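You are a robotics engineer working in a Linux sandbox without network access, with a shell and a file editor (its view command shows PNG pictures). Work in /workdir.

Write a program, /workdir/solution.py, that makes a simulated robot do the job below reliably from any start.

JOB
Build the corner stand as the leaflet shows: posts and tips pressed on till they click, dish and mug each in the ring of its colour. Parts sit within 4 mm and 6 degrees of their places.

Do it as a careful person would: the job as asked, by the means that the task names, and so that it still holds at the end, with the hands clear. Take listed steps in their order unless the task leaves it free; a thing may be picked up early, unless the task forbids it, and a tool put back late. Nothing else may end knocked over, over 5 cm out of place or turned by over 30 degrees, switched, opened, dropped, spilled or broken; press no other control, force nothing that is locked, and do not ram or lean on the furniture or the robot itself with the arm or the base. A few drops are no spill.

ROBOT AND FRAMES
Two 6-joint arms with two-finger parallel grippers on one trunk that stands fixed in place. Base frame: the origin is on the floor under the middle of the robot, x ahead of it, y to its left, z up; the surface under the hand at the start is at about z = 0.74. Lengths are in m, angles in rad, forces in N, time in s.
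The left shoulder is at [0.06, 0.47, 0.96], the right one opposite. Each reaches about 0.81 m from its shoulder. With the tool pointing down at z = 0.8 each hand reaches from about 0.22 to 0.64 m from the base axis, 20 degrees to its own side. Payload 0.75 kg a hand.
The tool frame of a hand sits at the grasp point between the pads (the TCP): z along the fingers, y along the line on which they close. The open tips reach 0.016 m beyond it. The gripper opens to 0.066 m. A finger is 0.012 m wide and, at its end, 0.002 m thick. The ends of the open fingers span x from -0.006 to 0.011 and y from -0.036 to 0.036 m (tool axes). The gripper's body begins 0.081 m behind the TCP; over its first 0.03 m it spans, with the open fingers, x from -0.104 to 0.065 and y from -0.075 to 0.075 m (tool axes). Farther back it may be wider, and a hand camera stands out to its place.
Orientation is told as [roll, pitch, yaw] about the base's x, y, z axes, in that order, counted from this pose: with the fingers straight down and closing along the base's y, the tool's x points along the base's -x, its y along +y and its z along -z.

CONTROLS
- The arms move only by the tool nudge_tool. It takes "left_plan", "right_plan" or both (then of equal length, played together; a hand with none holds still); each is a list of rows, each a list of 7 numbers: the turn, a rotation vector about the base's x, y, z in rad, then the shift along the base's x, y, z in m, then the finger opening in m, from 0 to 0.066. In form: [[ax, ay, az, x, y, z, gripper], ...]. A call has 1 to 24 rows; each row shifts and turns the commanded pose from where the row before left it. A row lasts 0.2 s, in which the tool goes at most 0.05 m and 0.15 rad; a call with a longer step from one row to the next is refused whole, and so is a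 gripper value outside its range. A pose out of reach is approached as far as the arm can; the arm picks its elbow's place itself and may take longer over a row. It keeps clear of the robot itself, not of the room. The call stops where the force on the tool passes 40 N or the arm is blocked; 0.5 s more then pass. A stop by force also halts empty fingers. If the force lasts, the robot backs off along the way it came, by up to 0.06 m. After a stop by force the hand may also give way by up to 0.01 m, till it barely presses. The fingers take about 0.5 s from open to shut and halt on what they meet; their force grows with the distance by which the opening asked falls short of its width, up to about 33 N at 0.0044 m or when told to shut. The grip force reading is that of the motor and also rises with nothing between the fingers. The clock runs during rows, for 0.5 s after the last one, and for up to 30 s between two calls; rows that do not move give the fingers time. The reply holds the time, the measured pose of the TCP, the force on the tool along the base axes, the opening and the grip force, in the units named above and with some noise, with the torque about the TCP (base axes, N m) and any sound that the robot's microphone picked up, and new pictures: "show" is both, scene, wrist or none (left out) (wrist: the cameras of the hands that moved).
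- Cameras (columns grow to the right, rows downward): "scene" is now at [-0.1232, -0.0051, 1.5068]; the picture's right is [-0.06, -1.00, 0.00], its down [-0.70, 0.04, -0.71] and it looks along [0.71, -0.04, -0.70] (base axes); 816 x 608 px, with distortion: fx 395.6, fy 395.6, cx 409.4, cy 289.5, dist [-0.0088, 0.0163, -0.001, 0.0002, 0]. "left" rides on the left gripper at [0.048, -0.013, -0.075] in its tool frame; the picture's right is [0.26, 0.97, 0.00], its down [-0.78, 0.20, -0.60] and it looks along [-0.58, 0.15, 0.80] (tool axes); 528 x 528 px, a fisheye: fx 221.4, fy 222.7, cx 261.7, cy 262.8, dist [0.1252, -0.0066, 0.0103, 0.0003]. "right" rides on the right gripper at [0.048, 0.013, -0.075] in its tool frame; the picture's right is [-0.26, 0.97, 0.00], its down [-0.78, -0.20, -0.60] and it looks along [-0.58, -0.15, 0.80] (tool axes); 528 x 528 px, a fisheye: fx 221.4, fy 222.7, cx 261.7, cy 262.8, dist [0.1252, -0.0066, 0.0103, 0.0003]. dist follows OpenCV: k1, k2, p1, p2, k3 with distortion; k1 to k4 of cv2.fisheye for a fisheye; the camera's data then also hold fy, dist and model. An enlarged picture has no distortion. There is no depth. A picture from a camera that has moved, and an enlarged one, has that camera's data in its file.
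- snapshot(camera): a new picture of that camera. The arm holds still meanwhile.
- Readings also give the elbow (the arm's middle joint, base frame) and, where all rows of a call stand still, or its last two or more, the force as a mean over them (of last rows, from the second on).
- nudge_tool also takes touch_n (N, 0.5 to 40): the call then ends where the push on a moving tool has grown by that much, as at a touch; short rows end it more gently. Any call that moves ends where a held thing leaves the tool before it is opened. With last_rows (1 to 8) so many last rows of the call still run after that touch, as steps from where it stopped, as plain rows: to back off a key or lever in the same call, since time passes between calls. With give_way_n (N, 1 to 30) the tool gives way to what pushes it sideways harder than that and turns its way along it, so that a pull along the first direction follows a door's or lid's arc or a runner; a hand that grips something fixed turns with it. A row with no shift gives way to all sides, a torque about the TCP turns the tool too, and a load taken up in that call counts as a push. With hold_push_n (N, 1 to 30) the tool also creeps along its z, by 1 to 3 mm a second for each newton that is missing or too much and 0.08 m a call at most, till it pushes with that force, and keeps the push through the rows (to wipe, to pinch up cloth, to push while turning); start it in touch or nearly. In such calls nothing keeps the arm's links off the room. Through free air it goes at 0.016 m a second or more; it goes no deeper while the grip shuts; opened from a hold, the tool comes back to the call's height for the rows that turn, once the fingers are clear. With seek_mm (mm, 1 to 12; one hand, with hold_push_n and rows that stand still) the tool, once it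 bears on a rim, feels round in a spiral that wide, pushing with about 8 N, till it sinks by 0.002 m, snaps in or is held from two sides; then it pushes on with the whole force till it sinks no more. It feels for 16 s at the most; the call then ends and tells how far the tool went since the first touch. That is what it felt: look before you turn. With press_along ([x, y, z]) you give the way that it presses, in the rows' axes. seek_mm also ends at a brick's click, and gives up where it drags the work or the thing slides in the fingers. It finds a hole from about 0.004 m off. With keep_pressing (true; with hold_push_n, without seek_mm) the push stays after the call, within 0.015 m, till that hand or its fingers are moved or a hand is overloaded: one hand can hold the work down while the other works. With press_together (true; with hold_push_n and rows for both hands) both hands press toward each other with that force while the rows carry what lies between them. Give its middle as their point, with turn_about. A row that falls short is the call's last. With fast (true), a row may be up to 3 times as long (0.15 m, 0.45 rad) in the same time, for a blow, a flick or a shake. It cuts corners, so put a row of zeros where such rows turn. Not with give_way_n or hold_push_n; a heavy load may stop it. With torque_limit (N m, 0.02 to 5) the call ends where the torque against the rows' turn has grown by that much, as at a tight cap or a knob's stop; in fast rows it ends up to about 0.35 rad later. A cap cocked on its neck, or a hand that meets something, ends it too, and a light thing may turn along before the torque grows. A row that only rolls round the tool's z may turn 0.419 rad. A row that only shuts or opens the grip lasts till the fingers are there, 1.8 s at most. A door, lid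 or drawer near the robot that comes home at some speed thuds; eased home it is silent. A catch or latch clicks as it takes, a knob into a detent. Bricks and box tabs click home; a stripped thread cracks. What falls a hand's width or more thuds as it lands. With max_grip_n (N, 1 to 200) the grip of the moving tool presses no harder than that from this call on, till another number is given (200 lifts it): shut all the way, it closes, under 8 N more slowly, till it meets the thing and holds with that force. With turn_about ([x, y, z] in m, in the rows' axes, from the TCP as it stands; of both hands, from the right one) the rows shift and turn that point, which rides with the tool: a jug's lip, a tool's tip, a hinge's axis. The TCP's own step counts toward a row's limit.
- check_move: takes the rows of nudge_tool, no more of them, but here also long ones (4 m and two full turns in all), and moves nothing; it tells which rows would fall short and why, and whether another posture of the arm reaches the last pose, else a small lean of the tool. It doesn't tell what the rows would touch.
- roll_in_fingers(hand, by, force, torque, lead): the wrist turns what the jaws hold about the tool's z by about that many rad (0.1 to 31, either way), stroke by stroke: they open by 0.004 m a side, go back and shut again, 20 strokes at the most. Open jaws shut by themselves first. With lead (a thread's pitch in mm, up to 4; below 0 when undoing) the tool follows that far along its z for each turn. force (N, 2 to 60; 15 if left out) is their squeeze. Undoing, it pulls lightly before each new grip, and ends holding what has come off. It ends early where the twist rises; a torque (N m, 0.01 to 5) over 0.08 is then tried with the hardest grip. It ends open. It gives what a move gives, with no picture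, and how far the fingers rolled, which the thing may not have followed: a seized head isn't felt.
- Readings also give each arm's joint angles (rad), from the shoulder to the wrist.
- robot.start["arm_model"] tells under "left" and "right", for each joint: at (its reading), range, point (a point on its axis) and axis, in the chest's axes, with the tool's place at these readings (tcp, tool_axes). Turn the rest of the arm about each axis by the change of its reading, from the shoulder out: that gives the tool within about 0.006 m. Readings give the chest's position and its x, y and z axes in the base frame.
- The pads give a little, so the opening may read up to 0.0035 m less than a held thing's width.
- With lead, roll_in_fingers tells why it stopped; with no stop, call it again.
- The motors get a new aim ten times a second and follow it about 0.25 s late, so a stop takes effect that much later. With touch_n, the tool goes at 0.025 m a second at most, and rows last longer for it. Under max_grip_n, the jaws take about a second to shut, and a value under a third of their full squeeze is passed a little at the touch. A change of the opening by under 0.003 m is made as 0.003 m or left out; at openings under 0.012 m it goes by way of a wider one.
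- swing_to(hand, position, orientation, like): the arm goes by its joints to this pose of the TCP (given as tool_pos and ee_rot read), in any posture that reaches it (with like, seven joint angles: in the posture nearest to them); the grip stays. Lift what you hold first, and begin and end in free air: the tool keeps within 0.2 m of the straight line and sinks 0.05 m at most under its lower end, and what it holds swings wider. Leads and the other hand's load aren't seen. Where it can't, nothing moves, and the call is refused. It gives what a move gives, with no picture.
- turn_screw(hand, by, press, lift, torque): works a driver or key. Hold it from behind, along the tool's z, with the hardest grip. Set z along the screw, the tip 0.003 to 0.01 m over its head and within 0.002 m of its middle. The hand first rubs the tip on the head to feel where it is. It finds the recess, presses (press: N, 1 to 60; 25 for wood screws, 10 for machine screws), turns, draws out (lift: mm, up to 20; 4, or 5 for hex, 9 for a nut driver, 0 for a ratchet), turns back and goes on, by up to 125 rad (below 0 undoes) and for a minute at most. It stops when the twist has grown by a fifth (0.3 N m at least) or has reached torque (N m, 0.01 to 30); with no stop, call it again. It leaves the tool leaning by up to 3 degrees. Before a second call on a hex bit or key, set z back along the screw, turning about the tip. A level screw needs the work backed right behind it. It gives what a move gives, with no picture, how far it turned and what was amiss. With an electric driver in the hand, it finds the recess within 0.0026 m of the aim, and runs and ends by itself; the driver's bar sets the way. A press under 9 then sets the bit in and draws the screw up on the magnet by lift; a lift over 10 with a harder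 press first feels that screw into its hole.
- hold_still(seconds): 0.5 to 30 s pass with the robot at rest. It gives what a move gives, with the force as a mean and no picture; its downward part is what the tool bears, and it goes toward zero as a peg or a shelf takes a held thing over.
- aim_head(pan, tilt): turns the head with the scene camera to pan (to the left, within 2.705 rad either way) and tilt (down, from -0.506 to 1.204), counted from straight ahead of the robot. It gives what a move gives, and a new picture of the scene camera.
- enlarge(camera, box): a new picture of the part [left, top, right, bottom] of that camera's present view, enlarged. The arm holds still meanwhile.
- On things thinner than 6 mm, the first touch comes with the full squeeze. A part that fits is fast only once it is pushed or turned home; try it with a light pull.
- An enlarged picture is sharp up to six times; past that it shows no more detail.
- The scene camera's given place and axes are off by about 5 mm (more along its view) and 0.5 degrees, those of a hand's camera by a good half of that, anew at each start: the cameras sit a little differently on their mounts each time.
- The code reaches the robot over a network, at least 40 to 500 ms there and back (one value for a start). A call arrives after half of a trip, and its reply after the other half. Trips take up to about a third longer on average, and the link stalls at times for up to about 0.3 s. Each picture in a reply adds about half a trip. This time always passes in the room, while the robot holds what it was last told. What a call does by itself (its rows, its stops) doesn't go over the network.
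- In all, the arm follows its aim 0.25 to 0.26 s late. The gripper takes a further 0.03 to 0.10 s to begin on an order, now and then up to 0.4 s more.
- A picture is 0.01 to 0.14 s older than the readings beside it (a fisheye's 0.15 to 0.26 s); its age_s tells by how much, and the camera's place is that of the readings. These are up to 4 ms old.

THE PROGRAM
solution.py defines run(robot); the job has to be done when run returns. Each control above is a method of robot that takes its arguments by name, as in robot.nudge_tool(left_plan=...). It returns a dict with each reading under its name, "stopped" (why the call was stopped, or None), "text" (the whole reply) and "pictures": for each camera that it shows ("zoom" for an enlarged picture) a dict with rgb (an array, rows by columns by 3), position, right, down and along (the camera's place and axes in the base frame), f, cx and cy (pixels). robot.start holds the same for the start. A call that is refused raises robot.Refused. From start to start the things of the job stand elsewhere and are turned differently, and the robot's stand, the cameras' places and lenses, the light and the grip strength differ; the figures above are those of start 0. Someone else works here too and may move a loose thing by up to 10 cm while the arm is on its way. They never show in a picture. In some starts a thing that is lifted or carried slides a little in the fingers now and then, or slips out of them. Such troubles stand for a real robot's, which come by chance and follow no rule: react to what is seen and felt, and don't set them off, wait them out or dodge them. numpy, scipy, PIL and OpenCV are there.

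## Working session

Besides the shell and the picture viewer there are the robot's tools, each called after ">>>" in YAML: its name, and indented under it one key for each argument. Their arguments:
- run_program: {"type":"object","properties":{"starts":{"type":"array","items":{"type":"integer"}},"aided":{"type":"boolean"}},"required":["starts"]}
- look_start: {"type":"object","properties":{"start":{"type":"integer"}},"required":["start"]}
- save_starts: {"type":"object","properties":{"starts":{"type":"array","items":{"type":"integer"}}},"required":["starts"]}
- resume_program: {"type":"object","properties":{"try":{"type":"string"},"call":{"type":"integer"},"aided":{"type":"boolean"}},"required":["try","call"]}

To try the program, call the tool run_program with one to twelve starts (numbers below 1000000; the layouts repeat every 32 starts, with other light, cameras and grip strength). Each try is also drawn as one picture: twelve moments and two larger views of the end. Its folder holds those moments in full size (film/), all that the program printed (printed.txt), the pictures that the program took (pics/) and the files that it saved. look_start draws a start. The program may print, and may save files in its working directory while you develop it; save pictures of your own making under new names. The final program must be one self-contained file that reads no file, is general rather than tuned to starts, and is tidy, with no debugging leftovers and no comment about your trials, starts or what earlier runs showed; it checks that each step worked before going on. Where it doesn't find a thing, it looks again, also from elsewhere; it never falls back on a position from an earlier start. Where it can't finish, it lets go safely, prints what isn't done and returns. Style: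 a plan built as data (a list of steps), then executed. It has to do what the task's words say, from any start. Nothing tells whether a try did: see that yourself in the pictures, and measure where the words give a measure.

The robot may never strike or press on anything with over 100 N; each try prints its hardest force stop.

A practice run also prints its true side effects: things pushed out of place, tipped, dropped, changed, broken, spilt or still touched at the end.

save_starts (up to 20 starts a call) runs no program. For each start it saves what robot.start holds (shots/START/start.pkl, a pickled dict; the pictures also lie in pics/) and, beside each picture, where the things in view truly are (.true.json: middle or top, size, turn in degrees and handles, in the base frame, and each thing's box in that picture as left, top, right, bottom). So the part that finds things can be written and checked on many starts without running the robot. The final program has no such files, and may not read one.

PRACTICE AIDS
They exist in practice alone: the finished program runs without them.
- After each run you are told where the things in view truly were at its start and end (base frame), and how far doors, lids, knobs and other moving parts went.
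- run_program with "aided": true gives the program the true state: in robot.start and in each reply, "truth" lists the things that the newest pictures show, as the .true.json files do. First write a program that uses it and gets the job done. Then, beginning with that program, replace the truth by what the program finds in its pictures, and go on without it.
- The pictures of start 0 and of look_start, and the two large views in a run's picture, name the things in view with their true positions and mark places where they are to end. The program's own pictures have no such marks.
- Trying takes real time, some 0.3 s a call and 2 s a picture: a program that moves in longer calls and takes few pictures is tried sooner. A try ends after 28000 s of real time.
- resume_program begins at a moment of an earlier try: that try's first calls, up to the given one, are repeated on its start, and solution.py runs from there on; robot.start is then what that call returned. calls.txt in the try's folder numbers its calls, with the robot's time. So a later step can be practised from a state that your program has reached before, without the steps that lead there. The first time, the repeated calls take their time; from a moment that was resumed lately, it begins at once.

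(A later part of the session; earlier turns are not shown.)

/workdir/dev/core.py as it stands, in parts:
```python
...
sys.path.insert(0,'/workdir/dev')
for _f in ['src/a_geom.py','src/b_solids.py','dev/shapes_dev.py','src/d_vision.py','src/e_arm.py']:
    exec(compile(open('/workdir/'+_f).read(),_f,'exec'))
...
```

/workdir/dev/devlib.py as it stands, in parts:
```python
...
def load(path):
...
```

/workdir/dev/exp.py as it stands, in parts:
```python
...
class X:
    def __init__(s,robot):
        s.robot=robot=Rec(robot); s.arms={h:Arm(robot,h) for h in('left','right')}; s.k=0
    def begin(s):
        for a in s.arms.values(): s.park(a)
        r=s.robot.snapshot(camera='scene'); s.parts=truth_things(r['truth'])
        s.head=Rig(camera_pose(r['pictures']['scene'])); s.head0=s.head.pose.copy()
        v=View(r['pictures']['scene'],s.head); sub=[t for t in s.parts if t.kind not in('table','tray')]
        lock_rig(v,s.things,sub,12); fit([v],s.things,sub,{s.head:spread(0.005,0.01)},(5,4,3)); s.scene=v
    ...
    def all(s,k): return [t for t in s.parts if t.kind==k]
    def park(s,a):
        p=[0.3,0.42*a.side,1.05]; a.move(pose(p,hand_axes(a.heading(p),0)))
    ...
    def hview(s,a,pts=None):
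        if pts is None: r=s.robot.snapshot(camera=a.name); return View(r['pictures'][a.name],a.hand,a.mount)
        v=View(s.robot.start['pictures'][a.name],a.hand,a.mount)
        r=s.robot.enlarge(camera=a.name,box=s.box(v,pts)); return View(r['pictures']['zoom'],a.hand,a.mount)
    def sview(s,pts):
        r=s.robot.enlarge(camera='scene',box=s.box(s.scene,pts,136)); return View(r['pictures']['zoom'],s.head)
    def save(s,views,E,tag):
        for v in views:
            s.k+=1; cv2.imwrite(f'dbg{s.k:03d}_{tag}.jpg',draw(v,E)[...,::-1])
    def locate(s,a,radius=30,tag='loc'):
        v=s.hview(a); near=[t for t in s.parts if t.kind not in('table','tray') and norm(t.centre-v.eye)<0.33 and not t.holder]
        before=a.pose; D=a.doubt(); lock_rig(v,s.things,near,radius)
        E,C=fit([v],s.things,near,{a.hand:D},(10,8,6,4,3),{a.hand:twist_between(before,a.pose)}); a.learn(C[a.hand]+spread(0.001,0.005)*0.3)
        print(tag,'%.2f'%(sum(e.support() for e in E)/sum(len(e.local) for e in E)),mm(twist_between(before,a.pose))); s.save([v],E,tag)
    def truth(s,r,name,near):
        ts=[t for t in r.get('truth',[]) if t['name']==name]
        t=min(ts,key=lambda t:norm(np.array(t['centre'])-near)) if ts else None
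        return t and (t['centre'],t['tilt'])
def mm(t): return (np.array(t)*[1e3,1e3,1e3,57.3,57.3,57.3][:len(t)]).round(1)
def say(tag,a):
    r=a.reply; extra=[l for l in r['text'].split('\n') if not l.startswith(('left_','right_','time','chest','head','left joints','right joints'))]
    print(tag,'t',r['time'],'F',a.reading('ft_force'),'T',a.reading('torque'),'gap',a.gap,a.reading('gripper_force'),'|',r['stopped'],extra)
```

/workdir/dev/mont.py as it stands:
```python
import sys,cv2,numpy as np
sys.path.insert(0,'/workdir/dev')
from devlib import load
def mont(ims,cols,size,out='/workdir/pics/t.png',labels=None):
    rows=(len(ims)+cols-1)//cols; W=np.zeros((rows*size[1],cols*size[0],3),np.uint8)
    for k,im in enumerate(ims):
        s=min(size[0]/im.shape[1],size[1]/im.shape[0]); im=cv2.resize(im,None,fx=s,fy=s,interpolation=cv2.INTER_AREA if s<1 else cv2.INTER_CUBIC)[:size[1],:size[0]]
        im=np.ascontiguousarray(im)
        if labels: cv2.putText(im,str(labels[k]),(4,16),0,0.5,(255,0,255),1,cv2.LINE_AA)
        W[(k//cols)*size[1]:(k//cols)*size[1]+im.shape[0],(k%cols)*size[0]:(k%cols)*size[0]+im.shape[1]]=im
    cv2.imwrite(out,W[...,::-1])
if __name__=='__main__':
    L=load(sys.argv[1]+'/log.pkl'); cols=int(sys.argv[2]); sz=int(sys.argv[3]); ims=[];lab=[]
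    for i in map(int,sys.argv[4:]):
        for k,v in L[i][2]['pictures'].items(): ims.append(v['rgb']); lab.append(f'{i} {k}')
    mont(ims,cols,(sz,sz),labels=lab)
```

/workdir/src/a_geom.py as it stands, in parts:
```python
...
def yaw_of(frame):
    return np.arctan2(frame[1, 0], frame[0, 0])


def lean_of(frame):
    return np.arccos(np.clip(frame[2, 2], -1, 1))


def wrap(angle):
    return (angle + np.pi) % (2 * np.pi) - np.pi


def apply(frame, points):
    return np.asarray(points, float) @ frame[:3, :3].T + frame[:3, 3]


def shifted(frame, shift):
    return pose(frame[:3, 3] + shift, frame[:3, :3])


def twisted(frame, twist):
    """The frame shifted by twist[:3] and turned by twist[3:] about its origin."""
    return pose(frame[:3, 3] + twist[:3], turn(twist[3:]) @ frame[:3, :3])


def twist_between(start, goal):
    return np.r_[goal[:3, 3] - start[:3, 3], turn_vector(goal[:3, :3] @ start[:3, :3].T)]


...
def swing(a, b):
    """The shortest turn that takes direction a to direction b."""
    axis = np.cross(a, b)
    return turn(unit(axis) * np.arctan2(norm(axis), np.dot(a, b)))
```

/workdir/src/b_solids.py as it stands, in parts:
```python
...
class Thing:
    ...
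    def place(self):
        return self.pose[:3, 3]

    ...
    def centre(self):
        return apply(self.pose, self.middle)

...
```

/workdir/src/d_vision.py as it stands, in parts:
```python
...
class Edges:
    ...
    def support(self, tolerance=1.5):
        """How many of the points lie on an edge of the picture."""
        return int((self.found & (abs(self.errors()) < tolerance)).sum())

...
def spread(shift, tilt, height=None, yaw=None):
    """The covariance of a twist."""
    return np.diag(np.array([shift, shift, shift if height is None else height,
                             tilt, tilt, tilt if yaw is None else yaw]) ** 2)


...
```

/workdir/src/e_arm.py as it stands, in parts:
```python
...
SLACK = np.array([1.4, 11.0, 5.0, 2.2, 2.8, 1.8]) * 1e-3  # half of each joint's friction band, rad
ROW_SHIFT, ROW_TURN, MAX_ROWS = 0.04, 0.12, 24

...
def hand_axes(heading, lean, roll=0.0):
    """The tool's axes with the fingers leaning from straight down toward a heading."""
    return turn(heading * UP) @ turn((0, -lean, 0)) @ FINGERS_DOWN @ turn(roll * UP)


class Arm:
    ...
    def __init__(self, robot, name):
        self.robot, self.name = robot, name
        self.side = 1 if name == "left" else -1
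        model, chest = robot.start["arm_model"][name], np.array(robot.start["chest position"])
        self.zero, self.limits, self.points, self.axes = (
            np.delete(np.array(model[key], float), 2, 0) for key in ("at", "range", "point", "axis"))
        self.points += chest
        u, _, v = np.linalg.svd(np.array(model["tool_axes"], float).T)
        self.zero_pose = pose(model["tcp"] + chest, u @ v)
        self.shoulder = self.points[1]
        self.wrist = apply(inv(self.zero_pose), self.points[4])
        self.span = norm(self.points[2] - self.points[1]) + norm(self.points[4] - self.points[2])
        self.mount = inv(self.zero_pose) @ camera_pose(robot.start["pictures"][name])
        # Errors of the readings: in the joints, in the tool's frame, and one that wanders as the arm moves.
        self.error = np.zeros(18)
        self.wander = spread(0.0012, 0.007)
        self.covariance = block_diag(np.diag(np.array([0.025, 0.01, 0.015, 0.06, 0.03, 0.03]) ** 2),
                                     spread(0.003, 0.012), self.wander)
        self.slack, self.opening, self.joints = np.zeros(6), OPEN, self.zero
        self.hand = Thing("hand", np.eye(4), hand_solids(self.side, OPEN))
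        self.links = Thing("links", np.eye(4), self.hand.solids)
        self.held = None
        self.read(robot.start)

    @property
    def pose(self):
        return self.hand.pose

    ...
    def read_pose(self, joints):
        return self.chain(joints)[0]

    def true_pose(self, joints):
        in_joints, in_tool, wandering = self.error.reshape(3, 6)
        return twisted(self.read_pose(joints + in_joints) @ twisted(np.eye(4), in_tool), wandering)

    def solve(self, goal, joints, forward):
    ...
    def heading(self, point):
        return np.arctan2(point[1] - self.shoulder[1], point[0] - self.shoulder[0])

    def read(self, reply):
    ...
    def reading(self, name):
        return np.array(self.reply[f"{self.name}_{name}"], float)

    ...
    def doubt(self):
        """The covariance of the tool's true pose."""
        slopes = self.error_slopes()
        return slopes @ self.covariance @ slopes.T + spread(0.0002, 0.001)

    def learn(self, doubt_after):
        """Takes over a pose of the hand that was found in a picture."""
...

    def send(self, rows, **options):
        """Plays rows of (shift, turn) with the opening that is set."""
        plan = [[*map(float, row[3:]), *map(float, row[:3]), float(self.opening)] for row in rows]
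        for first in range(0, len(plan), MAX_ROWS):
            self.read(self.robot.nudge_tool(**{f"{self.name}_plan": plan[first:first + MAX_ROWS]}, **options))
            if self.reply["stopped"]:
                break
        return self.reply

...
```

```bash
cd /workdir
python3 - <<'E'
s=open('src/e_arm.py').read()
i=s.index('    def send(self')
s=s[:i]+'''    def play(self, aims, free=True, **options):
        """Leads the motors' aim through a list of joint angles; tells whether all of it was played."""
        rows, before = [], self.joints
        for aim in aims:
            twist = twist_between(self.read_pose(self.aim), self.read_pose(aim))
            count = int(max(norm(twist[:3]) / ROW_SHIFT, norm(twist[3:]) / ROW_TURN)) + 1
            rows += [[*map(float, np.roll(twist / count, 3)), float(self.opening)]] * count
            self.aim = aim
        for first in range(0, len(rows), MAX_ROWS):
            self.read(self.robot.nudge_tool(**{f"{self.name}_plan": rows[first:first + MAX_ROWS]}, **options))
            if self.reply["stopped"] or any("out of reach" in key for key in self.reply):
                self.aim, self.slack = self.joints + self.sag + self.strain(), np.zeros(6)
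                return False
        if free:
            lag, moved = self.aim - self.joints - self.sag, self.joints - before
            sliding = moved * self.slack > 0.002
            excess = lag - np.where(sliding, self.slack * SLACK, np.clip(lag, -SLACK, SLACK))
            self.sag = self.sag + excess * (1.0 if norm(moved) > 0.15 else 0.5)
        return True

    def strain(self):
        """How far the motors' aim lies beyond the joints, going by the force that is read."""
        return -self.jacobian(self.joints).T @ np.r_[self.reading("ft_force"), self.reading("torque")] / STIFFNESS

    def aims_along(self, path):
        """The aims that lead through a list of joint angles, with each joint's friction band taken up."""
        aims, joints = [], self.joints
        for target in path:
            self.slack = np.where(abs(target - joints) > 2e-4, np.sign(target - joints), self.slack)
            aims.append(target + self.sag + self.slack * SLACK)
            joints = target
        return aims

    def line(self, goal, joints, stride=0.03):
        """Joint angles along the straight line to a true pose."""
        start = self.true_pose(joints)
        twist = twist_between(start, goal)
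        count = int(max(norm(twist[:3]) / stride, norm(twist[3:]) / 0.09)) + 1
        path = []
        for share in np.arange(1, count + 1) / count:
            joints = self.solve(twisted(start, share * twist), joints, self.true_pose)
            path.append(joints)
        return path

    def follow(self, path, **options):
        """Goes through a list of joint angles and comes to rest gently."""
        last = path[-2] if len(path) > 1 else self.joints
        path = path[:-1] + [last + share * (path[-1] - last) for share in (0.6, 0.9, 1.0)]
        return self.play(self.aims_along(path), **options)

    def move(self, *goals, stride=0.03, **options):
        path = [self.joints]
        for goal in goals:
            path += self.line(goal, path[-1], stride)
        return self.follow(path[1:], **options)

    def jacobian_at(self, point):
        """The Jacobian of a point of the tool."""
        jacobian = self.jacobian(self.joints + self.error[:6])
        jacobian[:3] += np.cross(jacobian[3:].T, self.pose[:3, :3] @ point).T
        return jacobian

    def settle(self, goal, point=np.zeros(3), across=0.0007, height=0.002, angle=0.02, tries=6):
        """Brings a point of the tool to where it would be at the goal; tells whether it got there."""
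        tolerance = np.array([across, across, height, angle, angle, angle])
        for attempt in range(tries + 1):
            miss = twist_between(self.pose @ pose(point), goal @ pose(point))
            arrived = norm(miss[:2]) < across and (abs(miss) < tolerance).all()
            if arrived or attempt == tries:
                return arrived
            step = self.least_step(self.jacobian_at(point) / tolerance[:, None], miss / tolerance)
            start, (aim,) = self.aim, self.aims_along([self.joints + step])
            aim = np.where(step == 0, start, aim)
            self.play([start + share * (aim - start) for share in (0.6, 0.9, 1.0)])

    def least_step(self, jacobian, miss):
        """The joints' step for a small miss; a joint turns back through its friction band only if it must."""
        best = None
        for still in itertools.product((False, True), repeat=2):
            moving = ~np.array([False, *still, False, False, False])
            step = np.zeros(6)
            step[moving] = np.linalg.lstsq(jacobian[:, moving], miss, rcond=None)[0]
            scatter = moving * (0.0003 + 0.15 * abs(step) + 0.1 * SLACK * abs(np.sign(step) - self.slack))
            cost = norm(jacobian @ step - miss) ** 2 + norm(jacobian * scatter) ** 2
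            if best is None or cost < best[0]:
                best = cost, step
        return best[1]

    def bear(self, goal, point, force, rows=4):
        """Holds the tool at the goal and pushes with a force that acts at a point of the tool."""
        joints = self.solve(goal, self.joints, self.true_pose)
        jacobian = self.jacobian_at(point)
        self.slack = np.sign(np.linalg.solve(jacobian, np.r_[force, 0, 0, 0]))
        start, aim = self.aim, joints + self.sag + self.slack * SLACK + jacobian[:3].T @ force / STIFFNESS
        return self.play([start + share * (aim - start) for share in np.arange(1, rows + 1) / rows], free=False)

    def grip(self, opening, **options):
        self.opening = opening
        return self.play([self.aim], free=False, **options)
'''
s=s.replace("ROW_SHIFT, ROW_TURN, MAX_ROWS = 0.04, 0.12, 24","STIFFNESS = np.array([43.0, 265.0, 227.0, 10.0, 37.0, 10.4])  # of each joint's motor, N m per rad\nROW_SHIFT, ROW_TURN, MAX_ROWS = 0.045, 0.135, 24")
s=s.replace("        self.read(robot.start)\n","        self.read(robot.start)\n        self.aim, self.sag = self.joints, np.zeros(6)\n")
open('src/e_arm.py','w').write(s)
E
cat > solution.py <<'E'
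import sys; sys.path.insert(0,'/workdir/dev')
from exp import *
def run(robot):
    x=X(robot); x.begin(); a=x.arms['right']; base,=x.all('base')
    posts=sorted(x.all('post'),key=lambda t:-norm(t.place-a.shoulder))
    for post,peg,lean in zip(posts,[(G0['pa'],G0['pa']),(G0['pa'],G0['pb']),(G0['pb'],G0['pa'])],(0.58,0.4,0.25)):
        grasp=lambda up=0: pose(post.place+(0.068+up)*UP,hand_axes(a.heading(post.place),lean))
        high=lambda: pose(post.place+0.2*UP,hand_axes(a.heading(post.place),0.2))
        a.opening=0.04; assert a.move(shifted(a.pose,[0,0,max(0,0.95-a.pose[2,3])]),high(),grasp(0.06)); a.grip(0.04); x.locate(a)
        assert a.move(grasp(0.03)); a.grip(0.04); x.locate(a,10)
        assert a.move(grasp(0.0),stride=0.015); n=x.robot.n; ok=a.settle(grasp(),across=0.001); print('settle',ok,x.robot.n-n,mm(twist_between(a.pose,grasp())),'q5',a.joints[4])
        a.grip(0); say('grip',a); post.holder=a.hand; a.held=post
        assert a.move(shifted(a.pose,0.02*UP),stride=0.008); say('lift',a); assert a.move(high())
        def goal(up):
            seat=apply(base.pose,[*peg,G0['slab']]); inh=inv(a.pose)@post.pose
            R=hand_axes(a.heading(seat),lean); R=swing(R@inh[:3,2],UP)@R
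            return pose(seat+up*UP-R@inh[:3,3],R),inh[:3,3],seat
        assert a.move(goal(0.11)[0],goal(0.035)[0]); a.grip(0); x.locate(a,15)
        def look(tag):
            seat=goal(0)[2]; pts=[seat+[dx,dy,0] for dx in(-0.03,0.03) for dy in(-0.03,0.03)]+[apply(post.pose,[0,0,0.06])]
            views=[x.hview(a,pts),x.sview(pts)]; b=(a.pose,post.pose,base.pose)
            E,C=fit(views,x.things,[post,base],{a.hand:a.doubt()+spread(0.001,0.01),post:spread(0.003,0.05),base:spread(0.001,1e-4,1e-4,0.003)},(14,10,7,5,3)); x.save(views,E,tag)
            print('  fit',[(e.support(),len(e.local)) for e in E],'hand',mm(twist_between(b[0],a.pose)),'post',mm(twist_between(b[1],post.pose)),'base',mm(twist_between(b[2],base.pose)[:3]))
            print('     off',mm(post.place-seat),'lean %.1f'%np.degrees(lean_of(post.pose)),'truth',x.truth(x.robot.snapshot(camera='right'),'bamboo post',post.centre))
            return C,b
        for up in (0.024,0.018):
            C,_=look('place'); a.learn(C[a.hand])
            g,pt,seat=goal(up); n=x.robot.n; ok=a.settle(g,pt); print('   settle',ok,x.robot.n-n,mm(post.place-seat),mm(twist_between(a.pose,g)))
        up=0.018
        for F in (1,2,3,4,6,8,11,14,17,20,23,26,29,32,35):
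            up=min(up,post.place[2]-seat[2]); g,pt,seat=goal(up-0.002 if F<5 else up) if F<5 else (shifted(g,(up-lastup)*UP),pt,seat); lastup=up-0.002 if F<5 else up
            a.bear(g,pt,-F*UP); say(f'push {F}',a); print('     ',mm(post.place-seat),'lean %.1f'%np.degrees(lean_of(post.pose)),'dq',((a.aim-a.joints-a.sag)*1e3).round(0),'tau',-(a.jacobian(a.joints).T@np.r_[a.reading('ft_force'),a.reading('torque')]).round(2))
            snap='heard' in a.reply['text']
            if F in(4,14,23) or snap:
                C,b=look(f'F{F}'); a.hand.pose,post.pose,base.pose=b
            if snap or a.reply['stopped']: break
        a.bear(a.pose,pt,0*UP); say('relax',a)
        a.grip(0.04); say('open',a); post.holder=a.held=None; post.pose=pose(seat)
        assert a.move(shifted(a.pose,0.1*UP)); r=x.robot.snapshot(camera='scene'); print('TRUTH',x.truth(r,'bamboo post',post.centre),post.centre)
E
```

```text
(no output)
```

>>> run_program:
  starts: [0]
  aided: true

```text
start 0: the program ran to its end; ended at 143 s after 142 calls; force stops 0; side effects: none; picture: runs/012_start0/film.png
truly, at the start (base frame, m): marble stand base middle [0.444, -0.011, 0.756], turned -78.0 degrees; soap shelf middle [0.342, 0.22, 0.759], turned -90.0 degrees; mug shelf middle [0.512, 0.22, 0.758], turned -90.0 degrees; round soap dish middle [0.545, -0.211, 0.757], turned -87.0 degrees; tooth mug middle [0.668, -0.289, 0.777], turned -143.0 degrees; bamboo post middle [0.462, -0.203, 0.792], turned -87.0 degrees; bamboo post middle [0.465, -0.258, 0.792], turned -87.0 degrees; bamboo post middle [0.467, -0.313, 0.792], turned -87.0 degrees; bamboo post middle [0.397, -0.206, 0.792], turned -87.0 degrees; bamboo post middle [0.4, -0.261, 0.792], turned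 -87.0 degrees; bamboo post middle [0.403, -0.316, 0.792], turned -87.0 degrees; post tip middle [0.283, -0.27, 0.756], turned -163.0 degrees; post tip middle [0.359, -0.204, 0.756], turned 147.0 degrees; post tip middle [0.364, -0.324, 0.756], turned 146.0 degrees; black shelf tray middle [0.427, 0.22, 0.745], turned -90.0 degrees; black post tray middle [0.43, -0.26, 0.747], turned -87.0 degrees
truly, at the end (base frame, m): marble stand base middle [0.442, -0.013, 0.756], turned -78.0 degrees; soap shelf middle [0.342, 0.22, 0.759], turned -90.0 degrees; mug shelf middle [0.512, 0.22, 0.758], turned -90.0 degrees; round soap dish middle [0.545, -0.21, 0.757], turned -87.0 degrees; tooth mug middle [0.668, -0.289, 0.777], turned -143.0 degrees; bamboo post middle [0.485, 0.054, 0.807], turned -73.0 degrees; bamboo post middle [0.508, -0.053, 0.807], turned -75.0 degrees; bamboo post middle [0.379, 0.031, 0.807], turned -46.0 degrees; bamboo post middle [0.397, -0.206, 0.792], turned -87.0 degrees; bamboo post middle [0.4, -0.261, 0.792], turned -87.0 degrees; bamboo post middle [0.403, -0.316, 0.792], turned -87.0 degrees; post tip middle [0.283, -0.27, 0.756], turned -163.0 degrees; post tip middle [0.359, -0.204, 0.756], turned 147.0 degrees; post tip middle [0.364, -0.324, 0.756], turned 146.0 degrees; black shelf tray middle [0.427, 0.22, 0.745], turned -90.0 degrees; black post tray middle [0.43, -0.26, 0.747], turned -87.0 degrees
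-0.5  0.5  0.2  0.7]
  fit [(82, 91), (107, 111), (54, 56), (102, 129)] hand [ 1.3 -1.1 -1.1 -0.4 -0.4 -0.2] post [ 2.1  0.7 -2.3 -2.5  0.2 -0.1] base [ 2.5 -1.9  0. ]
     off [ 0.   1.1 33.6] lean 2.2 truth ([0.377, 0.034, 0.841], 1)
   settle False 6 [-0.3 -0.2 22.3] [-1.7 -2.5  1.5  2.2 -1.6 -0.2]
  fit [(86, 90), (74, 80), (55, 60), (107, 118)] hand [-0.2 -0.1 -0.1  0.5  0.  -0.3] post [-0.5  0.1  0.8  0.5  0.1 -0.4] base [ 0.2 -0.3  0. ]
     off [-0.7 -0.1 23.1] lean 2.5 truth ([0.38, 0.032, 0.83], 1)
   settle False 6 [ 0.8  0.  15.3] [-2.5 -2.4  2.6  2.  -1.4 -0.1]
push 1 t 129.9 F [3.7 4.9 1. ] T [-0.02  0.06 -0.02] gap 0.0164 32.8 | None []
      [ 0.2 -1.   1.7] lean 0.8 dq [  2. -13.  17.  -3.   0.  -0.] tau [ 0.29  1.34  2.08  0.03  1.19 -0.03]
push 2 t 131.3 F [1.4 2.7 9.1] T [-0.11  0.1   0.01] gap 0.0164 32.7 | None []
      [2.  1.7 1.6] lean 0.5 dq [ 1. 16. 11. -1.  5. -3.] tau [-0.18  5.64  3.8  -0.07  0.92  0.  ]
push 3 t 132.7 F [2.2 2.9 9.8] T [-0.1   0.06  0.  ] gap 0.0164 33.3 | None []
      [2.  1.8 1.6] lean 0.6 dq [ 0. 20. 10. -1. 10. -4.] tau [0.17 6.16 4.25 0.05 1.11 0.  ]
push 4 t 134.1 F [0.8 1.9 7.1] T [0.05 0.01 0.  ] gap 0.0164 33.2 | None []
      [1.7 1.  1.7] lean 0.4 dq [-0. 22. 13.  2.  6. -5.] tau [-0.21  4.5   3.01 -0.09  0.81 -0.01]
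  fit [(73, 99), (56, 56), (23, 35), (85, 85)] hand [-0.2  0.1 -0.4 -0.1 -0.1 -0.1] post [-1.2 -0.7  0.2  0.5  0.2 -0.1] base [ 0.1 -0.2  0. ]
     off [0.5 0.4 1.9] lean 0.8 truth ([0.38, 0.031, 0.808], 1)
push 6 t 136.0 F [-0.4  1.   9.4] T [ 0.2  -0.12 -0.01] gap 0.0164 33.0 | None []
      [ 0.8 -0.3  1.4] lean 0.2 dq [ 0. 27.  8. -1. 14. -3.] tau [-0.51  5.87  3.56 -0.15  0.85 -0.01]
push 8 t 137.3 F [-0.7  0.   9.7] T [ 0.2  -0.09 -0.02] gap 0.0164 33.3 | None []
      [ 0.3 -1.5  1. ] lean 0.1 dq [ 1. 31. 11. -2. 12. -3.] tau [-0.33  5.88  3.33 -0.13  0.64 -0.03]
push 11 t 138.7 F [ 1.3  2.3 11.7] T [-0.02 -0.06 -0.06] gap 0.0164 33.1 | None ['heard: snap']
      [-0.7 -1.5 -0. ] lean 0.2 dq [-1. 37. 15. -1. 15. -4.] tau [-0.03  7.26  4.69  0.02  1.12 -0.04]
  fit [(95, 122), (54, 54), (32, 47), (88, 88)] hand [-1.2  0.   0.6  1.  -0.2 -0.4] post [-2.4  0.6  3.3  0.1  2.1 -0.4] base [-1.7  0.9 -0. ]
     off [-3.1 -1.   3.3] lean 2.1 truth ([0.378, 0.03, 0.807], 2)
relax t 140.6 F [-1.7  0.  -2.1] T [-0.07 -0.01  0.03] gap 0.0164 33.2 | None []
open t 141.5 F [-0.8 -2.  -0.5] T [ 0.05  0.02 -0.01] gap 0.0406 0.0 | None []
TRUTH ([0.379, 0.031, 0.807], 0) [0.3794 0.031  0.805 ]
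```

```bash
cd /workdir && cut -c1-200 runs/012_start0/printed.txt | head -72
```

```text
loc 0.74 [ 1.3 -0.8  0.9  0.6 -0.3 -1.5]
loc 0.73 [-0.1 -0.3 -1.   0.1 -0.1  0. ]
settle True 0 [ 0.2  0.   0.3 -0.1  0.   0.1] q5 0.1436527879665306
grip t 16.1 F [ 0.7 -0.9  2.5] T [-0.08  0.07  0.  ] gap 0.0164 33.0 | None []
lift t 17.7 F [-0.4 -0.4 -3.8] T [ 0.05 -0.06 -0.02] gap 0.0164 33.0 | None []
loc 0.91 [-1.5  1.9  0.  -0.1 -0.2 -0.1]
  fit [(68, 99), (95, 100), (30, 51), (171, 210)] hand [-1.8 -1.6 -0.4  0.3  0.1 -0. ] post [-2.2  3.  -7.7  1.2  0.3  0. ] base [-2.2 -1.1 -0. ]
     off [-6.   4.4 24. ] lean 1.2 truth ([0.483, 0.059, 0.828], 3)
   settle False 6 [ 2.1 -1.5 23.4] [-1.9  1.3  0.6  0.2  0.2  0.2]
  fit [(82, 109), (94, 100), (33, 47), (173, 215)] hand [-0.3 -0.3  0.4  0.2 -0.2  0. ] post [ 0.5  0.4 -0.8  0.1  0.3  0. ] base [ 0.1  0.  -0. ]
     off [ 2.6 -1.1 22.6] lean 0.2 truth ([0.488, 0.053, 0.828], 2)
   settle True 3 [-0.4 -0.5 19.9] [ 0.2 -0.  -1.9  0.4 -0.1 -0.2]
push 1 t 36.9 F [0.3 0.  1. ] T [-0.07  0.01  0.03] gap 0.0164 32.8 | None []
      [-0.1  0.5 15.4] lean 0.1 dq [-2. 11. 10.  3. -0. -5.] tau [0.13 0.63 0.38 0.08 0.08 0.05]
push 2 t 38.3 F [0.6 0.4 1.2] T [-0.07  0.09  0.03] gap 0.0164 33.0 | None []
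      [-1.2 -1.2 11.5] lean 0.3 dq [-2. 16.  4.  4.  3. -7.] tau [0.11 0.77 0.53 0.01 0.13 0.01]
push 3 t 39.6 F [0.2 0.  1.1] T [-0.08  0.07 -0.02] gap 0.0164 32.6 | None []
      [-2.1 -1.9  4.9] lean 0.7 dq [-1. 13. 10.  0. -1. -4.] tau [ 0.12  0.65  0.36  0.01  0.03 -0.02]
push 4 t 41.0 F [-1.4 -2.3  5.4] T [-0.06  0.03  0.01] gap 0.0164 32.9 | None []
      [-0.7 -0.7  2.5] lean 0.3 dq [-1. 20. 15.  1.  2. -4.] tau [0.24 3.24 1.4  0.07 0.05 0.02]
  fit [(102, 126), (92, 93), (38, 44), (169, 200)] hand [ 0.2  0.2 -0.2  0.  -0.2 -0.2] post [ 0.   0.5  0.8 -0.6  1.5 -0.2] base [ 0.7  0.2 -0. ]
     off [-0.7 -0.2  3.4] lean 1.9 truth ([0.486, 0.054, 0.808], 3)
push 6 t 42.9 F [-0.3  0.4  9.6] T [-0.08  0.02  0.01] gap 0.0164 33.1 | None []
      [-0.5 -0.4  2.2] lean 0.2 dq [-1. 26. 16.  1. 13. -4.] tau [-0.34  6.4   3.74 -0.02  0.96  0.03]
push 8 t 44.3 F [2.3 3.  8.9] T [ 0.06 -0.03  0.  ] gap 0.0164 33.5 | None ['heard: snap']
      [-0.9 -0.5  1.8] lean 0.3 dq [-2. 30. 23. -0. 13. -3.] tau [-0.08  6.52  4.52 -0.02  1.64 -0.01]
  fit [(93, 125), (91, 91), (42, 46), (164, 200)] hand [-0.1  0.  -0.3 -0.  -0.2 -0.3] post [-1.1 -0.9  0.5 -1.7  2.3 -0.3] base [-0.4 -0.7 -0. ]
     off [-2.1 -1.5  2.3] lean 3.2 truth ([0.485, 0.054, 0.807], 1)
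relax t 46.2 F [ 1.2  1.5 -1.8] T [-0.15  0.17  0.  ] gap 0.0164 32.8 | None []
open t 47.2 F [-0.2  0.2 -0.9] T [-0.07  0.01  0.01] gap 0.0406 0.3 | None []
TRUTH ([0.487, 0.054, 0.807], 0) [0.4851 0.0544 0.8049]
loc 0.72 [ 1.5 -0.2 -1.1 -0.1  0.5  0.1]
loc 0.64 [-0.1 -0.6 -0.3  0.1 -0.1 -0.1]
settle True 1 [ 0.1 -0.4  0.7 -0.   0.4 -0.3] q5 0.37181528538495645
grip t 60.5 F [-0.1 -0.6  2.2] T [-0.06  0.07  0.04] gap 0.0164 33.4 | None []
lift t 62.0 F [ 0.1 -0.2 -2.5] T [ 0.12 -0.06 -0.02] gap 0.0164 33.7 | None []
loc 0.87 [ 0.3  1.  -0.9  0.1 -0.1  0.4]
  fit [(90, 116), (96, 105), (46, 63), (131, 142)] hand [-1.2 -2.8 -0.5  0.8 -0.  -0.1] post [-1.8 -0.8 -0.7 -1.   1.4 -0.1] base [-0.6 -0.9 -0. ]
     off [-4.1  0.5 33.6] lean 1.7 truth ([0.505, -0.051, 0.839], 1)
   settle False 6 [-0.2  0.  23.3] [-1.3 -1.5  0.6  1.2 -1.3  0. ]
  fit [(86, 117), (97, 107), (42, 58), (136, 141)] hand [ 0.2 -0.6  0.4  0.2  0.   0. ] post [ 0.2 -0.2  0.2  0.3  0.1  0. ] base [ 0.2 -0.1 -0. ]
     off [-0.  -0.1 23.5] lean 1.7 truth ([0.508, -0.052, 0.829], 1)
   settle False 6 [ 0.2 -0.2 16.7] [-1.7 -1.2  1.2  1.2 -1.3 -0. ]
push 1 t 84.8 F [4.9 4.8 0. ] T [-0.02 -0.01 -0.01] gap 0.0164 32.9 | None []
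      [-1.5 -2.1  3.5] lean 1.2 dq [  1. -10.  16.  -3.  -7.   2.] tau [-0.1   0.89  2.05 -0.    1.26 -0.  ]
push 2 t 86.2 F [1.1 0.8 7.8] T [-0.03  0.07  0.  ] gap 0.0164 32.6 | None []
      [1.7 0.1 2. ] lean 0.1 dq [ 1. 13. 15.  1. -1. -3.] tau [ 0.1   4.87  3.12  0.01  0.81 -0.01]
push 3 t 87.6 F [-1.3 -1.9  6.8] T [-0.07  0.1  -0.07] gap 0.0164 32.8 | None []
      [2.  0.3 2.1] lean 0.1 dq [ 1. 17. 19.  0. -1. -0.] tau [ 0.38  3.74  1.63  0.03  0.02 -0.07]
push 4 t 89.0 F [-1.1 -0.5  8.8] T [ 0.1  -0.18 -0.01] gap 0.0164 33.3 | None []
      [2.2 0.2 2. ] lean 0.2 dq [ 0. 20. 19.  3.  3. -3.] tau [-0.22  5.43  3.    0.    0.71  0.01]
  fit [(93, 123), (96, 97), (37, 53), (115, 135)] hand [-0.3  0.1  0.1  0.1  0.1  0.1] post [-2.8 -0.4  0.6 -0.9  4.   0.1] base [ 0.2 -0.3 -0. ]
     off [-0.6 -0.2  2.6] lean 3.9 truth ([0.508, -0.053, 0.808], 1)
push 6 t 90.8 F [2.2 1.6 5.1] T [ 0.17 -0.11  0.  ] gap 0.0164 33.0 | None ['heard: snap']
      [ 1.3 -1.2  1.1] lean 0.4 dq [ 1. 18. 27.  4. -1. -5.] tau [ 0.2   3.67  2.82  0.01  1.1  -0.02]
  fit [(101, 127), (96, 96), (42, 53), (113, 135)] hand [-0.2  0.2  0.2  0.1  0.1  0.4] post [-2.6 -0.2  0.7 -0.9  3.8  0.3] base [ 0.7 -1.   0. ]
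     off [-1.3 -1.4  1.8] lean 4.2 truth ([0.508, -0.054, 0.807], 1)
relax t 92.6 F [-1.1 -1.7 -2.2] T [0.02 0.06 0.  ] gap 0.0164 33.1 | None []
open t 93.6 F [-0.8 -1.8  0.1] T [-0.03  0.06  0.  ] gap 0.0406 0.0 | None []
TRUTH ([0.508, -0.055, 0.807], 0) [ 0.5068 -0.0537  0.8049]
loc 0.70 [ 1.3 -0.3 -1.1 -0.4  0.2 -0.3]
loc 0.68 [ 0.1 -0.2  0.5  0.1  0.1  0.1]
settle True 0 [ 0.7 -0.2  0.2 -0.1 -0.1 -0.4] q5 0.5727046224935504
grip t 104.9 F [0.8 0.  2.8] T [ 0.    0.07 -0.02] gap 0.0164 32.9 | None []
lift t 106.4 F [-0.1  0.8 -2.9] T [ 0.06 -0.07  0.  ] gap 0.0164 33.1 | None []
loc 0.81 [-1.6  0.5 -0.5  0.5  0.2  0.7]
  fit [(82, 91), (107, 111), (54, 56), (102, 129)] hand [ 1.3 -1.1 -1.1 -0.4 -0.4 -0.2] post [ 2.1  0.7 -2.3 -2.5  0.2 -0.1] base [ 2.5 -1.9  0. ]
     off [ 0.   1.1 33.6] lean 2.2 truth ([0.377, 0.034, 0.841], 1)
   settle False 6 [-0.3 -0.2 22.3] [-1.7 -2.5  1.5  2.2 -1.6 -0.2]
  fit [(86, 90), (74, 80), (55, 60), (107, 118)] hand [-0.2 -0.1 -0.1  0.5  0.  -0.3] post [-0.5  0.1  0.8  0.5  0.1 -0.4] base [ 0.2 -0.3  0. ]
     off [-0.7 -0.1 23.1] lean 2.5 truth ([0.38, 0.032, 0.83], 1)
   settle False 6 [ 0.8  0.  15.3] [-2.5 -2.4  2.6  2.  -1.4 -0.1]
```

```bash
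cd /workdir
python3 - <<'E'
s=open('dev/exp.py').read()
s=s.replace("""        s.robot=robot=Rec(robot); s.arms={h:Arm(robot,h) for h in('left','right')}; s.k=0
""","""        s.robot=robot=Rec(robot); now=robot.start; s.k=0
        if orig:
            print('resumed keys',list(now.keys())); robot.start=pickle.load(open(f'/workdir/shots/{orig[0]}/start.pkl','rb'))
        s.arms={h:Arm(robot,h) for h in('left','right')}
        if orig:
            r=robot.hold_still(seconds=0.5)
            for a in s.arms.values(): a.read(r); a.aim=a.joints; a.opening=min(a.gap,0.066)
""").replace("def __init__(s,robot):","def __init__(s,robot,*orig):")
open('dev/exp.py','w').write(s)
E
cat > solution.py <<'E'
import sys; sys.path.insert(0,'/workdir/dev')
from exp import *
def shelf_job(x,a,shelf,seat,lean):
    base,=x.all('base')
    # arc point whose tangent runs along the heading
    phi=np.radians(41.25); local=np.array([np.cos(phi),np.sin(phi),0])*(0.14*np.cos(np.radians(3.75))-0.001)+[0,0,G0['sf']+0.0175]
    tang=phi+np.pi/2
    def grasp(frame,up=0):
        h=yaw_of(frame)+tang; h=h if abs(wrap(h-a.heading(frame[:3,3])))<np.pi/2 else h+np.pi
        return pose(apply(frame,local)+up*UP,hand_axes(h,lean))
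    print('heading',np.degrees(a.heading(shelf.place)),np.degrees(wrap(yaw_of(shelf.pose)+tang)))
    a.opening=0.025; assert a.move(grasp(shelf.pose,0.2),grasp(shelf.pose,0.08)); a.grip(0.025); x.locate(a)
    assert a.move(grasp(shelf.pose,0.025)); a.grip(0.025); x.locate(a,10)
    assert a.move(grasp(shelf.pose),stride=0.012); print(a.settle(grasp(shelf.pose),across=0.001),mm(twist_between(a.pose,grasp(shelf.pose))),a.joints); x.locate(a,6)
    a.grip(0); say('grip',a); shelf.holder=a.hand; a.held=shelf
    assert a.move(shifted(a.pose,0.02*UP),stride=0.008); say('lift',a)
    assert a.move(shifted(a.pose,(seat[2,3]+0.05-shelf.place[2])*UP)); a.grip(0); say('up',a)
    posts=[t for t in x.all('post') if norm(t.place[:2]-base.centre[:2])<0.1]
    def look(tag,reaches=(14,10,7,5,3),sp=spread(0.002,0.03)):
        pts=[apply(f,p) for f in(shelf.pose,base.pose) for p in([0,0,0],[.14,0,0],[0,.14,0],[.1,.1,0.02])]
        views=[x.hview(a),x.sview(pts)]; b=(a.pose,shelf.pose,x.head.pose)
        E,C=fit(views,x.things,[shelf,base]+posts,{a.hand:a.doubt(),shelf:sp,x.head:spread(0.001,0.002)},reaches); x.save(views,E,tag); a.learn(C[a.hand])
        print('  fit',[(e.thing.kind[:4],e.support(),len(e.local)) for e in E],'hand',mm(twist_between(b[0],a.pose)),'shelf',mm(twist_between(b[1],shelf.pose)),'head',mm(twist_between(b[2],x.head.pose)))
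        print('     off',mm(twist_between(seat@pose((.05,.05,0)),shelf.pose@pose((.05,.05,0)))),'model',apply(shelf.pose,[.07,.07,.0145]),'truth',x.truth(x.robot.snapshot(camera='scene'),shelf.kind,shelf.centre))
    look('lifted',(24,14,10,7,5,3),spread(0.003,0.06))
    goal=lambda up: shifted(seat,up*UP)@inv(shelf.pose)@a.pose
    pt=lambda: apply(inv(a.pose)@shelf.pose,[.05,.05,0])
    assert a.move(goal(0.05),goal(0.025)); a.grip(0)
    for up in (0.018,0.012):
        look('hover'); n=x.robot.n; ok=a.settle(goal(up),pt(),angle=0.008); print('   settle',ok,x.robot.n-n,mm(twist_between(seat@pose((.05,.05,0)),shelf.pose@pose((.05,.05,0)))))
    for up in (0.009,0.006,0.003,0.0,-0.003):
        a.move(goal(up)); say(f'down {up}',a); print('     ',mm(twist_between(seat@pose((.05,.05,0)),shelf.pose@pose((.05,.05,0)))))
    look('down')
    a.grip(0.02); say('open',a); shelf.holder=a.held=None
    assert a.move(shifted(a.pose,0.05*UP)); a.grip(0.02); look('released')
def run(robot):
    x=X(robot,0); x.begin(); a=x.arms['left']; base,=x.all('base'); shelf,=x.all('soap shelf')
    shelf_job(x,a,shelf,base.pose@pose((0,0,0.02+0.087)),0.3)
    x.park(a); print([t for t in x.robot.snapshot(camera='scene')['truth'] if 'soap sh' in t['name']])
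E
```

```text
(no output)
```

>>> resume_program:
  try: "012_start0"
  call: 142
  aided: true

```text
start 0: the program ran to its end; ended at 202 s after 57 calls; force stops 0; side effects: none; picture: runs/013_start0/film.png
truly, at the start (base frame, m): marble stand base middle [0.444, -0.011, 0.756], turned -78.0 degrees; soap shelf middle [0.342, 0.22, 0.759], turned -90.0 degrees; mug shelf middle [0.512, 0.22, 0.758], turned -90.0 degrees; round soap dish middle [0.545, -0.211, 0.757], turned -87.0 degrees; tooth mug middle [0.668, -0.289, 0.777], turned -143.0 degrees; bamboo post middle [0.462, -0.203, 0.792], turned -87.0 degrees; bamboo post middle [0.465, -0.258, 0.792], turned -87.0 degrees; bamboo post middle [0.467, -0.313, 0.792], turned -87.0 degrees; bamboo post middle [0.397, -0.206, 0.792], turned -87.0 degrees; bamboo post middle [0.4, -0.261, 0.792], turned -87.0 degrees; bamboo post middle [0.403, -0.316, 0.792], turned -87.0 degrees; post tip middle [0.283, -0.27, 0.756], turned -163.0 degrees; post tip middle [0.359, -0.204, 0.756], turned 147.0 degrees; post tip middle [0.364, -0.324, 0.756], turned 146.0 degrees; black shelf tray middle [0.427, 0.22, 0.745], turned -90.0 degrees; black post tray middle [0.43, -0.26, 0.747], turned -87.0 degrees
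truly, at the end (base frame, m): marble stand base middle [0.442, -0.013, 0.756], turned -78.0 degrees; soap shelf middle [0.442, -0.013, 0.86], turned -78.0 degrees; mug shelf middle [0.512, 0.22, 0.758], turned -90.0 degrees; round soap dish middle [0.545, -0.21, 0.757], turned -87.0 degrees; tooth mug middle [0.668, -0.289, 0.777], turned -143.0 degrees; bamboo post middle [0.485, 0.054, 0.807], turned -73.0 degrees; bamboo post middle [0.508, -0.053, 0.807], turned -75.0 degrees; bamboo post middle [0.379, 0.031, 0.807], turned -46.0 degrees; bamboo post middle [0.397, -0.206, 0.792], turned -87.0 degrees; bamboo post middle [0.4, -0.261, 0.792], turned -87.0 degrees; bamboo post middle [0.403, -0.316, 0.792], turned -87.0 degrees; post tip middle [0.283, -0.27, 0.756], turned -163.0 degrees; post tip middle [0.359, -0.204, 0.756], turned 147.0 degrees; post tip middle [0.364, -0.324, 0.756], turned 146.0 degrees; black post tray middle [0.43, -0.26, 0.747], turned -87.0 degrees; black shelf tray middle [0.427, 0.22, 0.745], turned -90.0 degrees
0.   2.  -0.  -0.1  0.1]
     off [-88.3 236.6  44.7   0.2   1.3  -9.7] model [0.3503 0.2265 0.9066] truth ([0.349, 0.225, 0.91], 0)
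  fit [('soap', 70, 124), ('base', 31, 31), ('post', 4, 8), ('soap', 42, 86), ('base', 93, 93), ('post', 23, 24), ('post', 3, 8), ('post', 51, 72)] hand [-2.1  0.8 -1.4  0.5 -0.1 -0.5] shelf [-0.7 -0.7 -0.9 -0.4 -0.2 -1. ] head [-0.6  0.1  1.  -0.   0.   0. ]
     off [-6.7 -2.  18.5  0.4 -0.1 -1.3] model [ 0.4347 -0.0148  0.8798] truth ([0.434, -0.015, 0.882], 1)
   settle True 4 [ 0.4  0.3 17.9 -0.2 -0.2 -0.3]
  fit [('soap', 68, 121), ('base', 34, 34), ('post', 3, 5), ('soap', 37, 82), ('base', 91, 91), ('post', 15, 15), ('post', 14, 23), ('post', 57, 86)] hand [ 0.   0.5 -0.7  0.1 -0.1 -0.2] shelf [ 0.6 -0.4 -0.4 -0.6 -0.4 -0.6] head [-0.5 -0.1  1.  -0.   0.   0. ]
     off [ 0.4  0.3 17.9 -0.8 -0.6 -0.9] model [ 0.4419 -0.0122  0.8796] truth ([0.441, -0.012, 0.882], 1)
   settle False 6 [-0.1  1.   7.8 -0.4 -0.4 -0.2]
down 0.009 t 188.5 F [-4.1  7.3 -1.8] T [-0.12 -0.02 -0.01] gap 0.0023 32.8 | None []
      [-1.7 -0.   9.8  0.2  0.2 -0.1]
down 0.006 t 189.7 F [-0.9  1.1 -0.4] T [0.01 0.05 0.03] gap 0.0023 33.1 | None []
      [-1.1 -0.   5.6 -0.1  0.1 -0.1]
down 0.003 t 190.9 F [ 1.5 -3.3 -0.4] T [0.02 0.13 0.02] gap 0.0023 32.8 | None []
      [ 0.5 -1.9  2.6 -0.4 -0.3 -0.1]
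down 0.0 t 192.0 F [ 0.   0.5 -0.8] T [-0.15 -0.01 -0.12] gap 0.0023 33.2 | None []
      [-0.2  0.5  0.2  0.1  0.1 -0.2]
down -0.003 t 193.2 F [-0.1 -1.2 -0.4] T [0.04 0.11 0.02] gap 0.0023 32.9 | None []
      [ 0.1  0.1 -2.5 -0.2 -0.1 -0. ]
  fit [('soap', 74, 120), ('base', 33, 33), ('post', 5, 10), ('soap', 35, 82), ('base', 96, 96), ('post', 9, 9), ('post', 41, 61)] hand [-0.2  0.1  0.2 -0.   0.1 -0.2] shelf [ 0.4 -0.   0.3  0.5  0.2 -0.1] head [-0.  -0.2  0.2  0.   0.   0. ]
     off [ 0.4  0.2 -2.6  0.3  0.  -0.2] model [ 0.4424 -0.0128  0.8588] truth ([0.442, -0.013, 0.861], 0)
open t 194.9 F [-1.3  3.  -0.3] T [-0.03 -0.01 -0.02] gap 0.0203 0.1 | None []
  fit [('soap', 186, 199), ('base', 21, 21), ('soap', 128, 199), ('base', 93, 93), ('post', 9, 9), ('post', 0, 4), ('post', 38, 59)] hand [-0.3  0.2  1.4 -0.1 -0.   0.2] shelf [-1.1 -0.5 -0.9 -0.3 -0.5  0.1] head [ 0.  -0.2  0.   0.   0.  -0. ]
     off [ 0.7  0.2 -3.2  0.3 -0.7 -0.1] model [ 0.4424 -0.0128  0.858 ] truth ([0.442, -0.013, 0.86], 0)
[{'name': 'soap shelf', 'centre': [0.442, -0.013, 0.86], 'size': [0.14, 0.14, 0.029], 'yaw': -78.0, 'tilt': 0, 'foot_top_z': [0.845, 0.874]}]
```

```bash
cd /workdir && cut -c1-250 runs/013_start0/printed.txt | head -12; cat > dev/show.py <<'E'
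import sys,glob,cv2
sys.path.insert(0,'/workdir/dev')
from mont import mont
d=glob.glob('/workdir/runs/'+sys.argv[1]+'*')[0]; cols=int(sys.argv[2]); sz=int(sys.argv[3])
fs=[glob.glob(f'{d}/dbg{int(i):03d}_*')[0] for i in sys.argv[4:]]
mont([cv2.imread(f)[...,::-1] for f in fs],cols,(sz,sz),labels=[f.split('/')[-1][3:-4] for f in fs])
E
ls runs/013_start0 | tr '\n' ' '; python3 dev/show.py 013 3 560 3 4 5 8 9 12
```

```text
resumed keys ['stopped', 'text', 'time', 'left_tool_pos', 'left_ee_rot', 'left_ft_force', 'left_torque', 'left_finger_gap', 'left_gripper_force', 'left_joint angles', 'left_elbow', 'right_tool_pos', 'right_ee_rot', 'right_ft_force', 'right_torque', '
heading -27.076954156526483 -48.74999999999999
loc 0.96 [-0.3  2.5  1.4 -1.5  0.5  0.7]
loc 0.87 [ 0.2  1.2 -0.8 -0.  -0.2  0.3]
True [-0.4  0.5  1.1 -0.1 -0.  -0.2] [ 0.8458  0.3547  2.2439 -0.0347  0.2594  0.0046]
loc 0.53 [-0.6  1.9  0.8  0.3  0.  -0.2]
grip t 164.8 F [-4.5  2.6  7.6] T [ 0.19 -0.27  0.09] gap 0.0031 32.3 | None []
lift t 166.4 F [-0.5  0.  -4.3] T [-0.11 -0.04 -0.03] gap 0.0023 33.4 | None []
up t 169.2 F [ 0.8 -0.1 -3.1] T [-0.13  0.   -0.01] gap 0.0023 33.3 | None []
  fit [('soap', 129, 157), ('base', 4, 5), ('post', 4, 4), ('soap', 56, 68), ('base', 85, 85), ('post', 69, 86), ('post', 66, 87), ('post', 54, 71)] hand [ 0.3 -0.6 -1.5 -0.5  0.2  0.1] shelf [ 1.5  2.1 -7.4  0.5  1.5  1. ] head [-1.7  0.   2.  -0.  
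     off [-88.3 236.6  44.7   0.2   1.3  -9.7] model [0.3503 0.2265 0.9066] truth ([0.349, 0.225, 0.91], 0)
  fit [('soap', 70, 124), ('base', 31, 31), ('post', 4, 8), ('soap', 42, 86), ('base', 93, 93), ('post', 23, 24), ('post', 3, 8), ('post', 51, 72)] hand [-2.1  0.8 -1.4  0.5 -0.1 -0.5] shelf [-0.7 -0.7 -0.9 -0.4 -0.2 -1. ] head [-0.6  0.1  1.  -0.   
calls.txt dbg001_loc.jpg dbg002_loc.jpg dbg003_loc.jpg dbg004_lifted.jpg dbg005_lifted.jpg dbg006_hover.jpg dbg007_hover.jpg dbg008_hover.jpg dbg009_hover.jpg dbg010_down.jpg dbg011_down.jpg dbg012_released.jpg dbg013_released.jpg film film.png log.pkl pics printed.txt solution.py 
```

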